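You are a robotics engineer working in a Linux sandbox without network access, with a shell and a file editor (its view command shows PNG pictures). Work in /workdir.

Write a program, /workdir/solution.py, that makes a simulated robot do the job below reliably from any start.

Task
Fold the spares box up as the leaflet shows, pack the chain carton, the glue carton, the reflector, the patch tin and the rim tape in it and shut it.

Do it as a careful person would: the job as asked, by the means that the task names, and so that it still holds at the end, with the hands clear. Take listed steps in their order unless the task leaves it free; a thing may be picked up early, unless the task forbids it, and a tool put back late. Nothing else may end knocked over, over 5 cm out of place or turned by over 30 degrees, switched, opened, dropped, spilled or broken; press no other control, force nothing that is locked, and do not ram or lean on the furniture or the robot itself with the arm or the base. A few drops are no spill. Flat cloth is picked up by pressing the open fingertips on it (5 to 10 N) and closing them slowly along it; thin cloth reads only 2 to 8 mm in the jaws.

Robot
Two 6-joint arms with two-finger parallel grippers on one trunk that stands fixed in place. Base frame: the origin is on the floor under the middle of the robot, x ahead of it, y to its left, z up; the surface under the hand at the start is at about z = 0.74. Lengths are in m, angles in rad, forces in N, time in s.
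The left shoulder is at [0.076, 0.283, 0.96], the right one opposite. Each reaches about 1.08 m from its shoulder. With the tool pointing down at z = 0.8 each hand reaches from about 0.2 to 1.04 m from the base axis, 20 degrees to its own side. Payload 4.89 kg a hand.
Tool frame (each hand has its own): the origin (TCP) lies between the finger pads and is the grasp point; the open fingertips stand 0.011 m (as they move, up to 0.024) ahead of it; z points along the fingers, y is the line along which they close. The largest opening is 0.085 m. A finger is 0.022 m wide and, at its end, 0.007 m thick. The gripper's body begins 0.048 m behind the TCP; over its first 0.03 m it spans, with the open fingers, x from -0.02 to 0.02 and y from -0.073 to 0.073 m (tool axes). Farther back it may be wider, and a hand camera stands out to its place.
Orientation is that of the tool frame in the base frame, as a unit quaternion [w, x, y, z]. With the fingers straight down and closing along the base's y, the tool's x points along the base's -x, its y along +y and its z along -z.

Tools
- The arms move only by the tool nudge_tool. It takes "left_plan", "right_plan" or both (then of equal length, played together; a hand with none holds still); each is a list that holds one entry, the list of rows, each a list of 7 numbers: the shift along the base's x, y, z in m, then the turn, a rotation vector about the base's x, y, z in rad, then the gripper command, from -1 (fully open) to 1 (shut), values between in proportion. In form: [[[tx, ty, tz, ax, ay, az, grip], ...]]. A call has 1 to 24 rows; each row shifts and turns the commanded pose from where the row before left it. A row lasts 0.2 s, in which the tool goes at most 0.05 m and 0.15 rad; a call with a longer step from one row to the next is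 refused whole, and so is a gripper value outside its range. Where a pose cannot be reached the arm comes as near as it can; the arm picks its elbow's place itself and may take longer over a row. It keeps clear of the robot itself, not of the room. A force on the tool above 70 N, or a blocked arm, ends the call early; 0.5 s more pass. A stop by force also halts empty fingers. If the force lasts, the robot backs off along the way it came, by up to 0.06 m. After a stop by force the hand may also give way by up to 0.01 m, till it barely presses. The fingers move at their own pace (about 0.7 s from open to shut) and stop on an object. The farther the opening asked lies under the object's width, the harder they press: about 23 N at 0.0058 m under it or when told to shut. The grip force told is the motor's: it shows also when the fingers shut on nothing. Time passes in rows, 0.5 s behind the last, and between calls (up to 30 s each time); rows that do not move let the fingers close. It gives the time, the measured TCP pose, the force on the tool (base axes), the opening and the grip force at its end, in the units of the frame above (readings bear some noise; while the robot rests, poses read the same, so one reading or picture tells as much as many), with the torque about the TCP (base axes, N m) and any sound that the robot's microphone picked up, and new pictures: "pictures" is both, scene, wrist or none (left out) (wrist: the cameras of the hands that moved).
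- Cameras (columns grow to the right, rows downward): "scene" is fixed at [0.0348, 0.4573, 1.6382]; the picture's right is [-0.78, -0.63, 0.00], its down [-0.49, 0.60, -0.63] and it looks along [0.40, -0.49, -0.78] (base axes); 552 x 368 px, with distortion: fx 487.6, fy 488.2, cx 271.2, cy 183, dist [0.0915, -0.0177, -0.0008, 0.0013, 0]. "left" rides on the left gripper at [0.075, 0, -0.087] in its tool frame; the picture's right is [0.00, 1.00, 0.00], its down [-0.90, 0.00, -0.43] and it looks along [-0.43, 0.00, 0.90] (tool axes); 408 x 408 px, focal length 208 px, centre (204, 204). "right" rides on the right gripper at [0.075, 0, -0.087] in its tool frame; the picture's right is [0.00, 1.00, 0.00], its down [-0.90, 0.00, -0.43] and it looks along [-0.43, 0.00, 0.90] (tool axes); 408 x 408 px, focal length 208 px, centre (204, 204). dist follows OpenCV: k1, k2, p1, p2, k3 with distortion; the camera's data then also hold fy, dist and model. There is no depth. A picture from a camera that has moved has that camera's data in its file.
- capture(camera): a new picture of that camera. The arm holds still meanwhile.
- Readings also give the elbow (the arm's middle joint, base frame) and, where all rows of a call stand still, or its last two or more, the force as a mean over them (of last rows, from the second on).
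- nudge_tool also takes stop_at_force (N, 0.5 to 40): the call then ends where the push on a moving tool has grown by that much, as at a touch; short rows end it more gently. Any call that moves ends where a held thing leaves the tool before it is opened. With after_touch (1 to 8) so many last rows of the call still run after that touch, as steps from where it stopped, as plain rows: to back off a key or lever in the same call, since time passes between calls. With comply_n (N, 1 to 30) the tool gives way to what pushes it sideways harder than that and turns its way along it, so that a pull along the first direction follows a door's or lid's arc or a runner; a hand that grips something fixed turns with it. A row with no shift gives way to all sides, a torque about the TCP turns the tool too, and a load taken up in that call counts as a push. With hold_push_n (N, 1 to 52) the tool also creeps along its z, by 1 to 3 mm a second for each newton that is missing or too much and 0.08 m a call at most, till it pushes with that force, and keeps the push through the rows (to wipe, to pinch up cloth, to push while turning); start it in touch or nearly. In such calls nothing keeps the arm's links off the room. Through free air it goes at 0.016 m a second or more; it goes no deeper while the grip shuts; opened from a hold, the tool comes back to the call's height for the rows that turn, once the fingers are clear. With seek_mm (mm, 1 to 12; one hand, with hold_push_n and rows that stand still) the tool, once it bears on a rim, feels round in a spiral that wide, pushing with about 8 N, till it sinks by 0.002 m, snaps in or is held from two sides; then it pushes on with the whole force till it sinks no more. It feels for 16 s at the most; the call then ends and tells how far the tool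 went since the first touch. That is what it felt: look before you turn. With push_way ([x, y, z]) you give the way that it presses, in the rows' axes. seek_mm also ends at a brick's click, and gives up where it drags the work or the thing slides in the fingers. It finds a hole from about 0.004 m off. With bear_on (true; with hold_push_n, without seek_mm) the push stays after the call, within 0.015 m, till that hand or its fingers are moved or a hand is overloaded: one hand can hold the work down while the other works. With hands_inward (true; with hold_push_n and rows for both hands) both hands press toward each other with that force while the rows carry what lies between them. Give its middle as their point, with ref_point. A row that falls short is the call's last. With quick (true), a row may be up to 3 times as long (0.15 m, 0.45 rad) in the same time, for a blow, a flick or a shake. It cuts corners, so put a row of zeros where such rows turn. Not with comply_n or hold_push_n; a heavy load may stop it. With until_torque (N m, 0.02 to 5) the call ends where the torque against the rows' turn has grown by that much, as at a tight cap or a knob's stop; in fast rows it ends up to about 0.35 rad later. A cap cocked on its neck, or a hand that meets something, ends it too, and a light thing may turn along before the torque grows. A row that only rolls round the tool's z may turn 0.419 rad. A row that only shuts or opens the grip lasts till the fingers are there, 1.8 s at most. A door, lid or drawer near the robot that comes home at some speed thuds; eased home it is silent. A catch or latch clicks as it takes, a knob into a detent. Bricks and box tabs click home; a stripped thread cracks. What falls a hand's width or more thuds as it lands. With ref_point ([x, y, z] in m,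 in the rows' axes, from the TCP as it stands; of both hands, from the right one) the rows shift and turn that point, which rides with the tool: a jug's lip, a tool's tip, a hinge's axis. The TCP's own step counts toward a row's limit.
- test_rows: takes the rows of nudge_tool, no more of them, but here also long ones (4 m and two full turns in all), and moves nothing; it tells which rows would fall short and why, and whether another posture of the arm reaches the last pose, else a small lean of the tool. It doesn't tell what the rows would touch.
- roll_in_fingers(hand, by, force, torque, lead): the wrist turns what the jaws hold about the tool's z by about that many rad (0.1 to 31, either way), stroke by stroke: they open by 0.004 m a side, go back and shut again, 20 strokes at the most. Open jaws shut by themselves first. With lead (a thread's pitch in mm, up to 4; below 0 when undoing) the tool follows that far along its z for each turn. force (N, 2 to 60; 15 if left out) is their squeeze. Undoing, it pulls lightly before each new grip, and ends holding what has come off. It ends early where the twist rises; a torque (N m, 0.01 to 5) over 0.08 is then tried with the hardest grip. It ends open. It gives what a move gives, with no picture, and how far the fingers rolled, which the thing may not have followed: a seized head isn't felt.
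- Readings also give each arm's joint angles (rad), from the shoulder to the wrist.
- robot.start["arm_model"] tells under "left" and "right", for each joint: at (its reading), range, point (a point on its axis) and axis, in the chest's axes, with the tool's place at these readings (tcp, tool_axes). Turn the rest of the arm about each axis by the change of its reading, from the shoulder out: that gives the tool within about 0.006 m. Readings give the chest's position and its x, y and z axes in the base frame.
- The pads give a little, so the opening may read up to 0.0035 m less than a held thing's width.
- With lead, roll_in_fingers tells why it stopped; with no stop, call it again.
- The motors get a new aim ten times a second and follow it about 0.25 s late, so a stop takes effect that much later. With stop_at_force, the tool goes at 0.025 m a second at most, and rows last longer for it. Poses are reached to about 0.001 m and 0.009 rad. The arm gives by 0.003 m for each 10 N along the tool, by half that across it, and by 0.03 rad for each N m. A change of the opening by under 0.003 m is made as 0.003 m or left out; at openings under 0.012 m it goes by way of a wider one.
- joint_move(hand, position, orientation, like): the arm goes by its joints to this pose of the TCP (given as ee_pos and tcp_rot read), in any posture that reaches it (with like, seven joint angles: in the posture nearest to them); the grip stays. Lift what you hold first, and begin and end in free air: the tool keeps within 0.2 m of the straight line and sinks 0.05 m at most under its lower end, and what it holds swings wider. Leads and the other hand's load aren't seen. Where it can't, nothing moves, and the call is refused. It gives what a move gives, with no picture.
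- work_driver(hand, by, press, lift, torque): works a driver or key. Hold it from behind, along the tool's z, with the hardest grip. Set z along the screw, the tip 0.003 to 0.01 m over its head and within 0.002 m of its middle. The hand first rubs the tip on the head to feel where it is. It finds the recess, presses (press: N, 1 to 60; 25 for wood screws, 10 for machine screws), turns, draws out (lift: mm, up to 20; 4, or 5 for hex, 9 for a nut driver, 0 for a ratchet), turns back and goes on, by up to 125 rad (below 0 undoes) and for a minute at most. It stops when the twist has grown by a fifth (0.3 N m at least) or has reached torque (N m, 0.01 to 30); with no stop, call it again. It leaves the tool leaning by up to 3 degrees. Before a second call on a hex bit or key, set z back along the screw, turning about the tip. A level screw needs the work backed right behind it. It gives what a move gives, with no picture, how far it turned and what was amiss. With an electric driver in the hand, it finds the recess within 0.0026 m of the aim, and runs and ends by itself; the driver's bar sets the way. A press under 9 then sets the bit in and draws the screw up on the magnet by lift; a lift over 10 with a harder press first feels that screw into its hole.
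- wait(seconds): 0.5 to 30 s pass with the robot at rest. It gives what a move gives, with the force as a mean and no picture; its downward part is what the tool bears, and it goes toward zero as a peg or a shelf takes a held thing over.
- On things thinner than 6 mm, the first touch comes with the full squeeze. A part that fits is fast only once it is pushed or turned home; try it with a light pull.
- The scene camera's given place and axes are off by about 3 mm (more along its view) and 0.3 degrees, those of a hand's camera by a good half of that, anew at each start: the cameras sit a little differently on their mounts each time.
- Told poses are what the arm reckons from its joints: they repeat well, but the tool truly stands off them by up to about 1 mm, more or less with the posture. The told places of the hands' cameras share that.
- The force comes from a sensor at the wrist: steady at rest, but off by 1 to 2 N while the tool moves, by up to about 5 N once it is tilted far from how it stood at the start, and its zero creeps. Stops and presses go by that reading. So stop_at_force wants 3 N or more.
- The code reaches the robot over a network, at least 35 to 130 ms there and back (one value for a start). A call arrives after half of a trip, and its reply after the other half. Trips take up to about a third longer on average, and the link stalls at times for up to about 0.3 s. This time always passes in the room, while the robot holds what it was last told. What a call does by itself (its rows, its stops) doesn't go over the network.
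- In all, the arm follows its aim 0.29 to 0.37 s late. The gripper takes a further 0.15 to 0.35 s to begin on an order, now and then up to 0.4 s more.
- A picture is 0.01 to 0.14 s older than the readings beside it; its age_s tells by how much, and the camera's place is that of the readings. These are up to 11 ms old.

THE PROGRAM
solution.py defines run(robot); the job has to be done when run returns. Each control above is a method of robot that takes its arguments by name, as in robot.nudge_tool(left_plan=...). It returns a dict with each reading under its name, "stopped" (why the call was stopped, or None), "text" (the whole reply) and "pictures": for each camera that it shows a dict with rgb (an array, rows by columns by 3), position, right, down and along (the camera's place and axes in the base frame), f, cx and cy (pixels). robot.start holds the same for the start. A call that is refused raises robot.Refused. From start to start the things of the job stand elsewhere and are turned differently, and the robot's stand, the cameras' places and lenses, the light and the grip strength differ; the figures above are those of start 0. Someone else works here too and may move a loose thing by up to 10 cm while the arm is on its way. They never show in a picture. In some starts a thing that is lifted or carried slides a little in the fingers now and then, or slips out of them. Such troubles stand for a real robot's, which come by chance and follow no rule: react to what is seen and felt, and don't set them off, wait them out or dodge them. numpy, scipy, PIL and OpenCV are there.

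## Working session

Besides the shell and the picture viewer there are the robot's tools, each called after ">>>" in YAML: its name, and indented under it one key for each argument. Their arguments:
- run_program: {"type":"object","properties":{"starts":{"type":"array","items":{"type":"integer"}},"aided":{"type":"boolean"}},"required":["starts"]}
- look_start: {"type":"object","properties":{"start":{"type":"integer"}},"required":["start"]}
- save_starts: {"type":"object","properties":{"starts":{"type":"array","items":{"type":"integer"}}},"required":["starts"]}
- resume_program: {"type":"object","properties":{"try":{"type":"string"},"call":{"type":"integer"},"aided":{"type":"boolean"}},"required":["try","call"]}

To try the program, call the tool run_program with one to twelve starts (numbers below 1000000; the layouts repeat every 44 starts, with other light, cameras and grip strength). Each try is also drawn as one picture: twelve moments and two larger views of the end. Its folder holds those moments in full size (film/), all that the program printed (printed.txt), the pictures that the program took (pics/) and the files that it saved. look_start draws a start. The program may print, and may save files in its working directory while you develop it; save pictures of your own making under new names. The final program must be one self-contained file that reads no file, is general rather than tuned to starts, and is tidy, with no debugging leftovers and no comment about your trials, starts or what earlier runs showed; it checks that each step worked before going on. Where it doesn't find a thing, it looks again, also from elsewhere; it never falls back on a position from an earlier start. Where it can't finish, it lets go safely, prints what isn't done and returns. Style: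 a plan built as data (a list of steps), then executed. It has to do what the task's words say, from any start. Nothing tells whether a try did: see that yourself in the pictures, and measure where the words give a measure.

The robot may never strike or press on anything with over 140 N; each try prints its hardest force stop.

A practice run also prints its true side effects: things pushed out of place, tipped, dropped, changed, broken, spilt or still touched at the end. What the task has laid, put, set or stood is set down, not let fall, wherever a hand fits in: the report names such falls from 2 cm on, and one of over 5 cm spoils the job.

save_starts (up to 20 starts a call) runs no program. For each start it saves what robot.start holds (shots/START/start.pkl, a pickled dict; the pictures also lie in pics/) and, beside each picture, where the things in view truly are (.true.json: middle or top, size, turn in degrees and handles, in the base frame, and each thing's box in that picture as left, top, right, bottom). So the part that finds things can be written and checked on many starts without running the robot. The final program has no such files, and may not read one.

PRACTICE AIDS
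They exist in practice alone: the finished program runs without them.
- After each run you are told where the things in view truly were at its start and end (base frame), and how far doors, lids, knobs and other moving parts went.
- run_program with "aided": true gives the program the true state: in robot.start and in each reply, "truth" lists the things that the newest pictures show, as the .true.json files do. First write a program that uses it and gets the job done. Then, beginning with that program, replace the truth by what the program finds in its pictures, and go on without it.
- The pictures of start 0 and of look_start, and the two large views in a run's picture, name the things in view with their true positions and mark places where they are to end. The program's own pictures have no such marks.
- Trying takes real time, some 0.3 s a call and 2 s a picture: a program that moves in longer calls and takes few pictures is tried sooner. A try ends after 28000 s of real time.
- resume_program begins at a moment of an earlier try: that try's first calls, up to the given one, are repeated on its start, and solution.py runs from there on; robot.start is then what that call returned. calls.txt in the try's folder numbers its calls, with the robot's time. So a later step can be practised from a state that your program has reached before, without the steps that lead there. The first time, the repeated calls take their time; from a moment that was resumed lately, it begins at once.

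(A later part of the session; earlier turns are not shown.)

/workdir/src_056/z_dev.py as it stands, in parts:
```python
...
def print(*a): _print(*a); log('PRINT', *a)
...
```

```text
start 496: the program ran to its end; ended at 862 s after 387 calls; force stops 0; side effects: spares chain was dropped, not set down; chain carton was let fall 5 cm into its place; picture: runs/063_start496/film.png
truly, at the start (base frame, m): spares box middle [0.453, -0.112, 0.741], turned 178.0 degrees; chain carton middle [0.452, 0.411, 0.76], turned -14.0 degrees; spares box inside top [0.453, -0.113, 0.743], turned 178.0 degrees; glue carton middle [0.436, 0.343, 0.759], turned -21.0 degrees; reflector middle [0.374, 0.295, 0.758], turned -12.0 degrees; patch tin middle [0.452, 0.253, 0.758], turned -7.0 degrees; rim tape middle [0.363, 0.217, 0.757], turned -17.0 degrees; box leaflet middle [0.724, -0.024, 0.873], turned -84.0 degrees; spares box left front ear middle [0.586, 0.001, 0.741], turned to -0.0 degrees (shut 90.0, open 0.0); spares box left side middle [0.581, -0.117, 0.741], turned to 0.0 degrees (shut 90.0, open 0.0); spares box front wall middle [0.458, 0.007, 0.741], turned to -0.0 degrees (shut 90.0, open 0.0); spares box wall top middle [0.459, 0.037, 0.741], turned to -0.0 degrees (shut 90.0, open 0.0); spares box inner wall middle [0.46, 0.066, 0.741], turned to -0.0 degrees (shut 90.0, open 0.0); spares box left back ear middle [0.576, -0.234, 0.741], turned to 0.0 degrees (shut 90.0, open 0.0); spares box back wall middle [0.448, -0.23, 0.741], turned to -0.0 degrees (shut 90.0, open 0.0); spares box right front ear middle [0.33, 0.011, 0.741], turned to -0.0 degrees (shut 90.0, open 0.0)
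truly, at the end (base frame, m): spares box middle [0.407, -0.084, 0.741], turned -157.0 degrees; chain carton middle [0.428, 0.286, 0.779], turned -31.0 degrees; spares box inside top [0.407, -0.086, 0.743], turned -157.0 degrees; glue carton middle [0.436, 0.343, 0.759], turned -21.0 degrees; reflector middle [0.373, 0.297, 0.758], turned -12.0 degrees; patch tin middle [0.451, 0.254, 0.759], turned -7.0 degrees; rim tape middle [0.363, 0.217, 0.757], turned -17.0 degrees; spares board middle [0.42, 0.304, 0.744], turned -17.0 degrees; spares box lid flap middle [0.533, -0.384, 0.823], turned to 9.1 degrees (shut 90.0, open 0.0); spares box right lid wing middle [0.387, -0.34, 0.783], turned to 0.2 degrees (shut 90.0, open 0.0)
truly, parts that move: spares box left front ear turns from 90 (shut) to 0 (open) degrees: -0 at the start, -68.1 to 163.6 on the way, 89.6 at the end; spares box left side turns from 90 (shut) to 0 (open) degrees: 0 at the start, 0 to 157.7 on the way, 90.7 at the end; spares box front wall turns from 90 (shut) to 0 (open) degrees: -0 at the start, -0.2 to 90.6 on the way, 89.5 at the end; spares box wall top turns from 90 (shut) to 0 (open) degrees: -0 at the start, -8 to 87 on the way, 85.4 at the end; spares box inner wall turns from 90 (shut) to 0 (open) degrees: -0 at the start, -0 to 140.4 on the way, 93.8 at the end; spares box left back ear turns from 90 (shut) to 0 (open) degrees: 0 at the start, -68 to 165.5 on the way, 92 at the end; spares box back wall turns from 90 (shut) to 0 (open) degrees: -0 at the start, -0.3 to 88.8 on the way, 11.3 at the end; spares box right front ear turns from 90 (shut) to 0 (open) degrees: -0 at the start, -69.3 to 162.7 on the way, 89.6 at the end
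Trying again, as the chain carton slipped out of the fingers.
Trying again, as the fingers do not get round the chain carton.
Stopped, as no hand gets near enough to pack the chain carton. Not done: pack the chain carton; pack the glue carton; pack the reflector; pack the patch tin; pack the rim tape; fold the far wing up; fold the near wing up; fold the flap up; lift the lid; shut the lid

start 498: the program ran to its end; ended at 1136 s after 523 calls; force stops 0; side effects: none; picture: runs/063_start498/film.png
truly, at the start (base frame, m): spares box middle [0.453, -0.174, 0.741], turned -176.0 degrees; chain carton middle [0.315, 0.117, 0.76], turned 114.0 degrees; spares box inside top [0.453, -0.176, 0.743], turned -176.0 degrees; glue carton middle [0.379, 0.146, 0.759], turned 107.0 degrees; reflector middle [0.455, 0.125, 0.758], turned 116.0 degrees; patch tin middle [0.442, 0.213, 0.758], turned 121.0 degrees; rim tape middle [0.524, 0.164, 0.757], turned 111.0 degrees; box leaflet middle [0.722, -0.183, 0.873], turned -83.0 degrees; spares box left side middle [0.581, -0.165, 0.741], turned to 0.0 degrees (shut 90.0, open 0.0); spares box left front ear middle [0.572, -0.048, 0.741], turned to -0.0 degrees (shut 90.0, open 0.0); spares box front wall middle [0.444, -0.056, 0.741], turned to -0.0 degrees (shut 90.0, open 0.0); spares box left back ear middle [0.589, -0.282, 0.741], turned to 0.0 degrees (shut 90.0, open 0.0); spares box wall top middle [0.442, -0.027, 0.741], turned to -0.0 degrees (shut 90.0, open 0.0); spares box back wall middle [0.462, -0.292, 0.741], turned to -0.0 degrees (shut 90.0, open 0.0); spares board middle [0.42, 0.157, 0.744], turned 111.0 degrees; spares box inner wall middle [0.44, 0.003, 0.741], turned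 to -0.0 degrees (shut 90.0, open 0.0)
truly, at the end (base frame, m): spares box middle [0.436, -0.328, 0.741], turned 176.0 degrees; chain carton middle [0.398, -0.303, 0.754], turned -94.0 degrees; spares box inside top [0.436, -0.329, 0.743], turned 176.0 degrees; glue carton middle [0.478, -0.339, 0.753], turned -3.0 degrees; reflector middle [0.481, -0.288, 0.752], turned -93.0 degrees; patch tin middle [0.395, -0.378, 0.752], turned -140.0 degrees; rim tape middle [0.471, -0.384, 0.751], turned 85.0 degrees; spares box lid flap middle [0.416, -0.652, 0.822], turned to 9.5 degrees (shut 90.0, open 0.0); spares box right lid wing middle [0.304, -0.548, 0.783], turned to 0.2 degrees (shut 90.0, open 0.0); spares box lid middle [0.422, -0.552, 0.782], turned to 9.3 degrees (shut 90.0, open 0.0); spares box right back ear middle [0.358, -0.411, 0.768], turned to 89.5 degrees (shut 90.0, open 0.0); spares box left lid wing middle [0.54, -0.563, 0.783], turned to 0.1 degrees (shut 90.0, open 0.0); spares box back wall middle [0.429, -0.445, 0.747], turned to 10.9 degrees (shut 90.0, open 0.0); spares box left back ear middle [0.503, -0.419, 0.768], turned to 91.7 degrees (shut 90.0, open 0.0); spares box right side middle [0.335, -0.321, 0.768], turned to 89.2 degrees (shut 90.0, open 0.0); spares board middle [0.42, 0.157, 0.744], turned 111.0 degrees
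truly, parts that move: spares box left side turns from 90 (shut) to 0 (open) degrees: 0 at the start, 0 to 155.8 on the way, 90 at the end; spares box left front ear turns from 90 (shut) to 0 (open) degrees: -0 at the start, -62 to 164.1 on the way, 89.6 at the end; spares box front wall turns from 90 (shut) to 0 (open) degrees: -0 at the start, -0.1 to 90.6 on the way, 89.5 at the end; spares box left back ear turns from 90 (shut) to 0 (open) degrees: 0 at the start, -61.9 to 165 on the way, 91.7 at the end; spares box wall top turns from 90 (shut) to 0 (open) degrees: -0 at the start, -0.2 to 89.8 on the way, 88.3 at the end; spares box back wall turns from 90 (shut) to 0 (open) degrees: -0 at the start, -0.1 to 89 on the way, 10.9 at the end; spares box inner wall turns from 90 (shut) to 0 (open) degrees: -0 at the start, -0 to 129.7 on the way, 90.9 at the end; spares box right side turns from 90 (shut) to 0 (open) degrees: 0 at the start, 0 to 157.9 on the way, 89.2 at the end
Trying again, as the chain carton slipped out of the fingers.
Trying again, as the reflector slipped out of the fingers.
  return fnb._ureduce(a, func=_nanmedian, keepdims=keepdims,
Trying again, as the patch tin slipped out of the fingers.
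Stopped, as LAST. Not done: fold the far wing up; fold the near wing up; fold the flap up; lift the lid; shut the lid

start 500: the program ran to its end; ended at 1133 s after 525 calls; force stops 0; side effects: spares glue was dropped, not set down; glue carton was let fall 7 cm into its place; reflector was let fall 5 cm into its place; picture: runs/063_start500/film.png
truly, at the start (base frame, m): spares box middle [0.434, -0.179, 0.741], turned 171.0 degrees; spares box inside top [0.434, -0.181, 0.743], turned 171.0 degrees; glue carton middle [0.486, 0.183, 0.759], turned 87.0 degrees; reflector middle [0.55, 0.138, 0.758], turned 96.0 degrees; patch tin middle [0.567, 0.225, 0.758], turned 101.0 degrees; rim tape middle [0.628, 0.151, 0.757], turned 91.0 degrees; box leaflet middle [0.733, -0.17, 0.873], turned -94.0 degrees; spares box left side middle [0.561, -0.2, 0.741], turned to 0.0 degrees (shut 90.0, open 0.0); spares box left back ear middle [0.541, -0.316, 0.741], turned to 0.0 degrees (shut 90.0, open 0.0); spares board middle [0.528, 0.18, 0.744], turned 91.0 degrees; spares box left front ear middle [0.579, -0.084, 0.741], turned to -0.0 degrees (shut 90.0, open 0.0); spares box back wall middle [0.415, -0.296, 0.741], turned to -0.0 degrees (shut 90.0, open 0.0); spares box front wall middle [0.453, -0.062, 0.741], turned to -0.0 degrees (shut 90.0, open 0.0); spares box wall top middle [0.458, -0.033, 0.741], turned to -0.0 degrees (shut 90.0, open 0.0); spares box inner wall middle [0.463, -0.004, 0.741], turned to -0.0 degrees (shut 90.0, open 0.0); spares box right side middle [0.308, -0.158, 0.741], turned to 0.0 degrees (shut 90.0, open 0.0)
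truly, at the end (base frame, m): spares box middle [0.481, -0.163, 0.741], turned 178.0 degrees; chain carton middle [0.443, -0.138, 0.754], turned -92.0 degrees; spares box inside top [0.481, -0.165, 0.743], turned 178.0 degrees; glue carton middle [0.522, -0.173, 0.753], turned -2.0 degrees; reflector middle [0.525, -0.123, 0.752], turned -91.0 degrees; patch tin middle [0.443, -0.211, 0.752], turned -125.0 degrees; rim tape middle [0.518, -0.217, 0.751], turned 85.0 degrees; spares box lid flap middle [0.471, -0.489, 0.821], turned to 9.6 degrees (shut 90.0, open 0.0); spares box right lid wing middle [0.356, -0.388, 0.782], turned to 0.1 degrees (shut 90.0, open 0.0); spares box lid middle [0.474, -0.388, 0.781], turned to 9.1 degrees (shut 90.0, open 0.0); spares box left lid wing middle [0.592, -0.395, 0.782], turned to 0.2 degrees (shut 90.0, open 0.0)
truly, parts that move: spares box left side turns from 90 (shut) to 0 (open) degrees: 0 at the start, 0 to 157.1 on the way, 89 at the end; spares box left back ear turns from 90 (shut) to 0 (open) degrees: 0 at the start, -66.1 to 165.7 on the way, 92.2 at the end; spares box left front ear turns from 90 (shut) to 0 (open) degrees: -0 at the start, -66.1 to 164.7 on the way, 89.6 at the end; spares box back wall turns from 90 (shut) to 0 (open) degrees: -0 at the start, -0.1 to 88.9 on the way, 10.8 at the end; spares box front wall turns from 90 (shut) to 0 (open) degrees: -0 at the start, -0.2 to 90.5 on the way, 89.5 at the end; spares box wall top turns from 90 (shut) to 0 (open) degrees: -0 at the start, -0.1 to 86.4 on the way, 86.2 at the end; spares box inner wall turns from 90 (shut) to 0 (open) degrees: -0 at the start, -0 to 128.2 on the way, 93 at the end; spares box right side turns from 90 (shut) to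 0 (open) degrees: 0 at the start, 0 to 158.7 on the way, 89 at the end
Trying again, as the chain carton slipped out of the fingers.
Trying again, as the glue carton slipped out of the fingers.
Trying again, as the reflector slipped out of the fingers.
Trying again, as the patch tin slipped out of the fingers.
Trying again, as the fingers do not get round the patch tin.
Stopped, as LAST. Not done: fold the far wing up; fold the near wing up; fold the flap up; lift the lid; shut the lid
```

```bash
cd /workdir; for r in runs/063_*; do echo "== ${r: -3}"; grep "DROP\|sight\|PRINT\|locate.*NO\|  set" $r/log.txt | python3 -c "
import sys,re
L=[l.strip() for l in sys.stdin]; out=[]; on=False
for l in L:
    if 'DROP' in l: on=True
    if on: out.append(l)
    if l.startswith('set'): on=False
s=';'.join(out); s=re.sub(r'PRINT Trying again, as the [a-z ]* slipped out of the fingers.;','',s)
for a,b in (('PRINT Trying again, as the ','T:'),('array(',''),(' carton',''),('. ',' '),('.]',']'),('sight ','s'),('locate ','l'),(';DROP','\nDROP'),('patch ',''),('rim ','')): s=s.replace(a,b)
s=re.sub(r'Not done.*','',s); s=re.sub(r' +',' ',s).replace('[ ','[')
print('\n'.join(x[:420] for x in s.split('\n')))"; done
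```

```text
== 488
DROP glue f=0.55 tip [-64 -132 79] ([-63., -133., 10]), 34, 'board', [211., -55]));s372 glue [0.8 1.3 1.1] 0.72;set 25.6 15.7
DROP reflector f=0.91 tip [-51 -61 79] ([-51., -57., 34]), 90, 'board', [286., -62]));l407 reflector NO 0.56/48 [542 -174 260];l410 reflector NO 0.75/48 [537 -168 97];l414 reflector NO 0.62/31 [541 -200 278];l417 reflector NO 0.40/48 [543 -181 254];l420 reflector NO 0.56/48 [543 -174 260];PRINT Stopped, as no hand gets near enough to pack the reflector 
== 490
DROP chain f=0.62 tip [-14 -250 80] ([-14., -251., 11]), 127, 'board', [4., -319]));s395 chain [1.7 0.7 1 ] 0.94;set 46.0 6.2
DROP reflector f=0.23 tip [-42 -414 81] ([-22., -344., 9]), 168, 'board', [-12., -225]));l450 reflector NO 0.09/49 [212 10 150];l453 reflector NO 0.00/49 [378 186 177];l457 reflector NO 0.50/49 [697 -8 189];l460 reflector NO 0.67/17 [697 -16 189];l463 reflector NO 0.12/49 [195 59 115];l466 reflector NO 0.91/10 [603 -34 193];l470 reflector NO 0.51/49 [697 -8 189];l473 reflector NO 0.59/27 [668 -21 187];PRINT Stopped, 
== 493
DROP chain f=0.84 tip [15 -86 80] ([23., 10., 14]), 84, 'board', [-332., -243]));l315 chain NO 0.57/75 [400 -57 264];s326 chain [-1.9 0.2 0.3] 0.79;set 46.0 6.0
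DROP glue f=0.61 tip [-88 -140 80] ([-89., -139., 10]), 5, 'board', [-168., -153]));s368 glue [-0 1.2 0.5] 0.79;set 25.5 13.5
== 494
DROP tin f=0.55 tip [-80 -200 79] ([-80., -199., 9]), 9, 'board', [-269., -172]));s478 tin [0.1 -0 0 ] 0.96;set 52.1 5.6
DROP tape f=0.67 tip [-27 -109 79] ([-27., -185., 8]), 166, 'board', [-316., -146]));s522 tape [0.3 -0.4 -0 ] 0.62;set 49.8 5.1
== 496
DROP chain f=0.22 tip [-162 -330 81] ([-163., -332., 39]), 126, 'board', [14., -16]));s367 chain [4.2 5.9 0.6] 0.75;s374 chain [4.9 3.6 0.4] 0.73;s380 chain [-5.5 15.1 -6.8] 1.00;T:fingers do not get round the chain.;PRINT Stopped, as no hand gets near enough to pack the chain 
== 498
DROP chain f=0.18 tip [123 -340 80] ([121., -336., 17]), 121, 'board', [102., -127]));s386 chain [-3.1 0.6 0.5] 0.64;set 45.9 5.6
DROP reflector f=0.52 tip [-22 -222 80] ([0., -215., 9]), 104, 'board', [261., -68]));l446 reflector NO 0.00/0 [439 -126 11];set 35.9 2.1
DROP tin f=0.54 tip [33 -202 79] ([32., -202., 9]), 121, 'board', [260., -102]));s488 tin [-0.9 -1.8 0 ] 0.96;set 51.4 5.9
== 500
DROP chain f=0.29 tip [62 -229 79] ([60., -225., 16]), 100, 'board', [116., -102]));s345 chain [-2.9 1 0.9] 0.63;set 46.0 4.8
DROP glue f=0.88 tip [-39 -14 79] ([-37., -14., 13]), 5, 'board', [330., -13]));s387 glue [2 2.1 0.4] 0.67;set 25.5 6.9
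DROP reflector f=0.98 tip [-43 -41 80] ([-42., -39., 12]), 91, 'board', [305., -7]));s428 reflector [-0.2 -0.9 0.3] 1.00;set 36.1 6.5
DROP tin f=0.80 tip [19 -22 80] ([19., -21., 34]), 105, 'board', [321., -69]));l463 tin NO 0.76/10 [474 -135 182];s466 tin [8.1 -5.5 -0 ] 0.89;s473 tin [10.5 -1.2 -0 ] 0.92;l479 tin NO 0.81/11 [473 -135 181];s482 tin [7.2 -6 -0 ] 0.91;T:fingers do not get round the tin.;l489 tin NO 0.83/11 [474 -145 170];set 51.5 5.8
== 510
DROP chain f=0.51 tip [-66 -140 80] ([-66., -139., 11]), 10, 'board', [-131., 14]));PRINT Stopped, as no hand gets near enough to pack the chain 
== 514
DROP chain f=0.56 tip [-77 -160 80] ([-76., -158., 11]), 98, 'board', [173., -82]));s331 chain [0.9 -0.8 -0.3] 0.69;T:chain is not between the fingers.;s349 chain [0.2 -0 0 ] 0.59;set 46.0 5.3
DROP tin f=0.22 tip [-67 -197 80] ([-68., -199., 9]), 106, 'board', [130., -85]));s432 tin [0.7 1.1 -0 ] 0.96;set 52.0 5.7
== 524
DROP chain f=0.79 tip [48 -106 80] ([54., -115., 45]), 115, 'board', [26., -283]));l328 chain NO 0.35/76 [522 -122 176];l331 chain NO 0.48/77 [543 -116 177];s335 chain [13.4 0.7 -3.3] 0.63;PRINT Stopped, as no hand gets near enough to pack the chain 
== 525
DROP chain f=0.88 tip [19 -73 80] ([9., 18., 14]), 96, 'board', [341., -245]));s328 chain [0.8 -4.5 0.1] 0.62;s336 chain [-2.4 -1.2 0.2] 0.78;set 45.8 5.4
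DROP glue f=0.99 tip [-43 10 79] ([-43., 10., 13]), 0, 'board', [357., -196]));s378 glue [-0.8 1 0.4] 0.62;set 25.5 7.4
DROP reflector f=0.78 tip [-49 -116 79] ([-133., -153., 9]), 7, 'board', [257., -38]));l429 reflector NO 0.21/27 [461 -278 180];l432 reflector NO 0.12/16 [460 -275 185];s436 reflector [-181.1 -20.6 2.1] 0.80;PRINT Stopped, as no hand gets near enough to pack the reflector 
== 527
DROP chain f=1.00 tip [41 -26 80] ([42., -24., 14]), 89, 'board', [158., -236]));s347 chain [-1.9 -0 -0.4] 0.82;set 45.9 5.9
DROP glue f=0.62 tip [-25 -117 80] ([4., -138., 13]), 28, 'board', [122., -120]));s388 glue [-0.6 -0 -0.8] 0.78;set 19.7 13.9
DROP tin f=0.60 tip [31 -64 80] ([30., -61., 49]), 131, 'board', [144., -198]));s441 tin [-0.6 15.4 -0 ] 0.74;l448 tin NO 0.33/28 [446 48 201];s454 tin [0.2 13.5 0 ] 0.65;T:fingers do not get round the tin.;l461 tin NO 0.39/34 [449 71 178];s470 tin [-1.3 8.1 -0 ] 0.64;s477 tin [2 13.8 -0 ] 0.57;l488 tin NO 0.37/36 [392 79 166];s491 tin [-2.2 8.4 0 ] 0.48;T:tin is not between the fingers.;l498 tin NO 0.27/38 [399 81 1
```

```bash
cd /workdir; wc -l src/*; cat final.sh mk.sh
```

```text
  101 src/a_base.py
  375 src/b_arm.py
  139 src/c_eyes.py
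   37 src/c_eyes0.py
  193 src/c_fit.py
   61 src/c_model.py
  507 src/d_fold.py
  204 src/e_pack.py
   26 src/e_pack0.py
  241 src/f_plan.py
  109 src/z_dev.py
 1993 total
cd /workdir; python3 - <<'P'
parts=[open(f'src/{n}.py').read().strip('\n') for n in 'a_base b_arm c_model c_fit c_eyes d_fold e_pack f_plan'.split()]
open('solution.py','w').write('\n\n\n'.join(parts)+'\n')
P
awk 'length>100{print NR": "length}' solution.py; wc -l solution.py
cd /workdir/src; cat a_base.py b_arm.py c_model.py c_fit.py ${EYES:-c_eyes.py} d_fold.py ${PACK:-e_pack.py} f_plan.py z_dev.py $1 > ../solution.py
```

```bash
cd /workdir; cat src/e_pack.py
```

```text
# ---------------------------------------------------------------- packing

class Spare(namedtuple('Spare', 'name length width height place camera least mixes')):
    """A thing to pack, with its place in the box and the side for the camera there.

    At least a certain share of its outline has to show in a view. Each mix weighs the red, green
    and blue of a pixel against those of the wood, and gives the level from which on the pixel
    counts as part of the thing, and the most that it counts.
    """

    @property
    def is_round(self):
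        return self.length == self.width

    def solid(self, z):
        """The whole thing, when it rests at that height."""
        if self.is_round:
            return {self.name: disc(self.width, self.height, z)}
        return {self.name: block(self.length, self.width, self.height, z)}

    def shape(self, z):
        """The part of the thing that has its colour, when it rests at that height."""
        top = z + self.height
        if self.name == 'reflector':
            return {'face': block(self.length - 6, self.width - 6, 0.1, top)}
        if self.name == 'rim tape':
            sector = np.array([25 * X, 25 * heading(20), 16 * heading(20), 16 * X]) + top * Z
            return {angle: prism(sector @ turn(np.radians(angle) * Z).T, -0.1 * Z)
                    for angle in range(0, 360, 20)}
        return self.solid(z)

    def sought(self, rig, z):
        """How the thing looks beside the wood of the board and the card of the lid."""
        grid = np.array(list(product(span(-75, 75, 10), span(-140, 140, 10), [6])))
        wood = np.vstack([rig.room.board.to_base(grid), rig.box.to_base(grid + 140 * Y)])
        mixes = np.float32(self.mixes)

        def tint(view):
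            logs = view.logs - np.nanmedian(sample(view.logs, view.project(wood)), 0)
            return np.clip((logs @ mixes[:, :3].T - mixes[:, 3]).max(-1), 0, mixes[:, 4].max())

        return Sought(self.name, self.shape(z), tint, 2, self.least)


PALE = (-1, 1, 0, 0.05, 0.16)
SPARES = [
    Spare('chain carton', 90, 46, 22, (40, -26), Y, 0.58, [PALE]),
    Spare('glue carton', 86, 26, 20, (-43, 10), X, 0.6,
          [PALE, (0, 1, -1, 0.08, 0.16), (0, 0.5, 0, 0.08, 0.16)]),
    Spare('reflector', 64, 36, 18, (-42, -41), Y, 0.75, [(0, 0, 0.25, 0, 0.16)]),
    Spare('patch tin', 52, 52, 19, (38, 52), Y, 0.42,
          [(1, -2, 1, 0.35, 0.16), (0, 0, 0.4, 0.12, 0.16)]),
    Spare('rim tape', 50, 50, 17, (-38, 54), Y, 0.45,
          [(0.8, 0, 0, -0.1, 0.4), (0.9, -0.3, -0.3, -0.08, 0.4)]),
]


def ground_at(rig, frame):
    """The height of what lies under a place: the board, the box's floor or the table."""
    if (np.abs(rig.room.board.to_local(frame.origin)[:2]) < [88, 153]).all():
        return 9
    return CARD if (np.abs(rig.box.to_local(frame.origin)[:2]) < [SIDE, BACK]).all() else 0


def others(rig, spare):
    """The other spares whose places are known, as solids with their frames."""
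    return [(other.solid(ground_at(rig, rig.spares[other.name])), rig.spares[other.name])
            for other in SPARES if other.name != spare.name and other.name in rig.spares]


def sight(rig, view, spare, near, reach):
    """Note where a spare lies if the view shows it within so many mm of a place."""
    view = deepcopy(view)
    for shape, frame in [*others(rig, spare), (LEAFLET.shape, rig.room.leaflet)]:
        view.hide(shape, frame)
    turns = [0] if spare.is_round else span(-90, 90, 6)
    for shifts in (span(-reach, reach, 4), span(-8, 8, 4)):
        near = locate([view], spare.sought(rig, ground_at(rig, near)), near, turns, shifts, shifts)
        if not near:
            return False
    rig.spares[spare.name] = near
    return True


def find_spares(rig, hand, spares, near):
    """Find spares round a place, if need be from several sides and then less strictly."""
    looks = (None, 160), (Y, 160), (-Y, 320), (X, 320)
    for strict, (facing, reach) in product((1, 0.8), looks):
        go_looking(rig, hand, rig.box.to_local(near.origin), facing)
        view, = snapshots(rig, hand.name)
        spares = [spare for spare in spares if not sight(
            rig, view, spare._replace(least=strict * spare.least), near, reach)]
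        if not spares:
            return
    raise Failed(f'the {spares[0].name} is nowhere to be seen')


class Pack(Step):
    """Take a spare from where it lies and set it down at its place in the box."""
    CARRY = 80

    def __init__(self, number, spare):
        super().__init__(number)
        self.title, self.spare = f'pack the {spare.name}', spare

    def ways(self):
        return [(self.spare.camera,), (-self.spare.camera,)]

    def spots(self, camera):
        return [upright(*self.spare.place, z, camera, self.spare.width) for z in (CARD + 4, 160)]

    def suits(self, rig, hand):
        return self.grasp(rig, hand) is not None

    def grasp(self, rig, hand):
        """The roomiest grasp of the spare, in its own frame, or None."""
        spare, frame = self.spare, rig.spares[self.spare.name]
        spots = [upright(0, 0, ground_at(rig, frame) + 4, heading(angle), spare.width + slack)
                 for slack in (18, 10) for angle in range(0, 360, 30 if spare.is_round else 180)]
        spheres, room = hand.fits(spots, frame, board=False)
        room = np.minimum(room, hand.fits([raised(spot, 100) for spot in spots], frame)[1])
        rims = [specks(place, edge_points(*ring, ring[0]))
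                for solid, place in others(rig, spare) for _, ring in solid.values()]
        fingers = clearance(spheres, np.vstack([*rims, specks(rig.box, TRAY)])) + 4
        merit = np.minimum(room, 30) + 4 * np.minimum(fingers, 10) + [spot.gap for spot in spots]
        usable = np.minimum(room, fingers) > 0
        return spots[np.where(usable, merit, -np.inf).argmax()] if usable.any() else None

    def on_spare(self, rig, grasp):
        """A grasp in the box's frame, so high that the fingertips end there once shut."""
        frame = rig.spares[self.spare.name]
        growth = 1000 * (tip_length(self.spare.width) - tip_length(grasp.gap))
        return grasp._replace(tip=rig.box.to_local(frame.to_base(grasp.tip + growth * Z)),
                              camera=frame.axes @ grasp.camera @ rig.box.axes)

    def check_held(self, hand):
        if not -7 < hand.opening() - self.spare.width < 8:
            raise Missed(f'the {self.spare.name} is not between the fingers')

    def pick(self, rig, hand):
        """Take the spare, after a last look from just above; return where it was taken."""
        spare, grasp = self.spare, self.grasp(rig, hand)
        hover = raised(self.on_spare(rig, grasp), 100)
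        hand.travel(hover)
        seen = sight(rig, *snapshots(rig, hand.name), spare, rig.spares[spare.name], 12)
        if not seen and not rig.misses[self]:
            raise Missed(f'the {spare.name} is not where it was')
        spot = self.on_spare(rig, grasp)
        if spot.camera @ hover.camera < 0.9:
            raise Missed(f'the {spare.name} has been turned')
        hand.move(raised(spot, 65))
        if hand.move(spot, step=5, guard=7):
            if hand.tip()[2] > spot.tip[2] + 8 and rig.misses[self] < 2:
                raise Missed(f'the fingers do not get round the {spare.name}')
            hand.move(raised(spot, hand.tip()[2] + 3))
        hand.grip(spare.width - 12)
        self.check_held(hand)
        hand.carrying = spare.name
        return spot._replace(gap=hand.gap, tip=hand.tip())

    def lower(self, hand, spot):
        """Feel down with the spare until it rests; tell whether it has got as low as a spot."""
        z = spot.tip[2]
        hand.move(raised(spot, self.CARRY))
        height = (hand.touch(raised(spot, z + 25), guard=6, step=5)
                  or hand.touch(raised(spot, z - 6), step=2))
        self.check_held(hand)
        return height is None or height < z + 11

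    def carry(self, rig, hand, camera):
        """Bring the spare to its place; put it back if something is in its way there."""
        origin = self.pick(rig, hand)
        place = self.spots(camera)[0]._replace(gap=hand.gap)
        hand.travel(raised(place, self.CARRY), height=self.CARRY)
        self.check_held(hand)
        seen = fit(snapshots(rig, hand.name), card_tint, panels, rig.box, rig.folds)
        if seen.share < 0.7 or seen.frame.distance(rig.box) > 13:
            look(rig, hand)
            hand.travel(raised(place, self.CARRY), height=self.CARRY)
        if not self.lower(hand, place):
            hand.travel(raised(origin, self.CARRY), height=self.CARRY)
            self.lower(hand, origin)
            raise Missed(f'the {self.spare.name} does not go down to the floor')

    def do(self, rig, hand, camera):
        try:
            self.carry(rig, hand, camera)
        except Missed:
            near = rig.box.shifted(*hand.tip()[:2])
            hand.let_go()
            find_spares(rig, hand, [self.spare], near)
            raise
        hand.carrying = None
        hand.grip(self.spare.width + 7)
        hand.rise(110)

    def check(self, rig, hand):
        """The spare was felt to rest on the floor; it must have stayed behind there."""
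        if abs(hand.opening() - hand.gap) > 2.5:
            raise Missed(f'the {self.spare.name} has not been let go')
        turned = 90 * (self.spare.camera @ Y)
        rig.spares[self.spare.name] = rig.box.shifted(*self.spare.place, turned)
```

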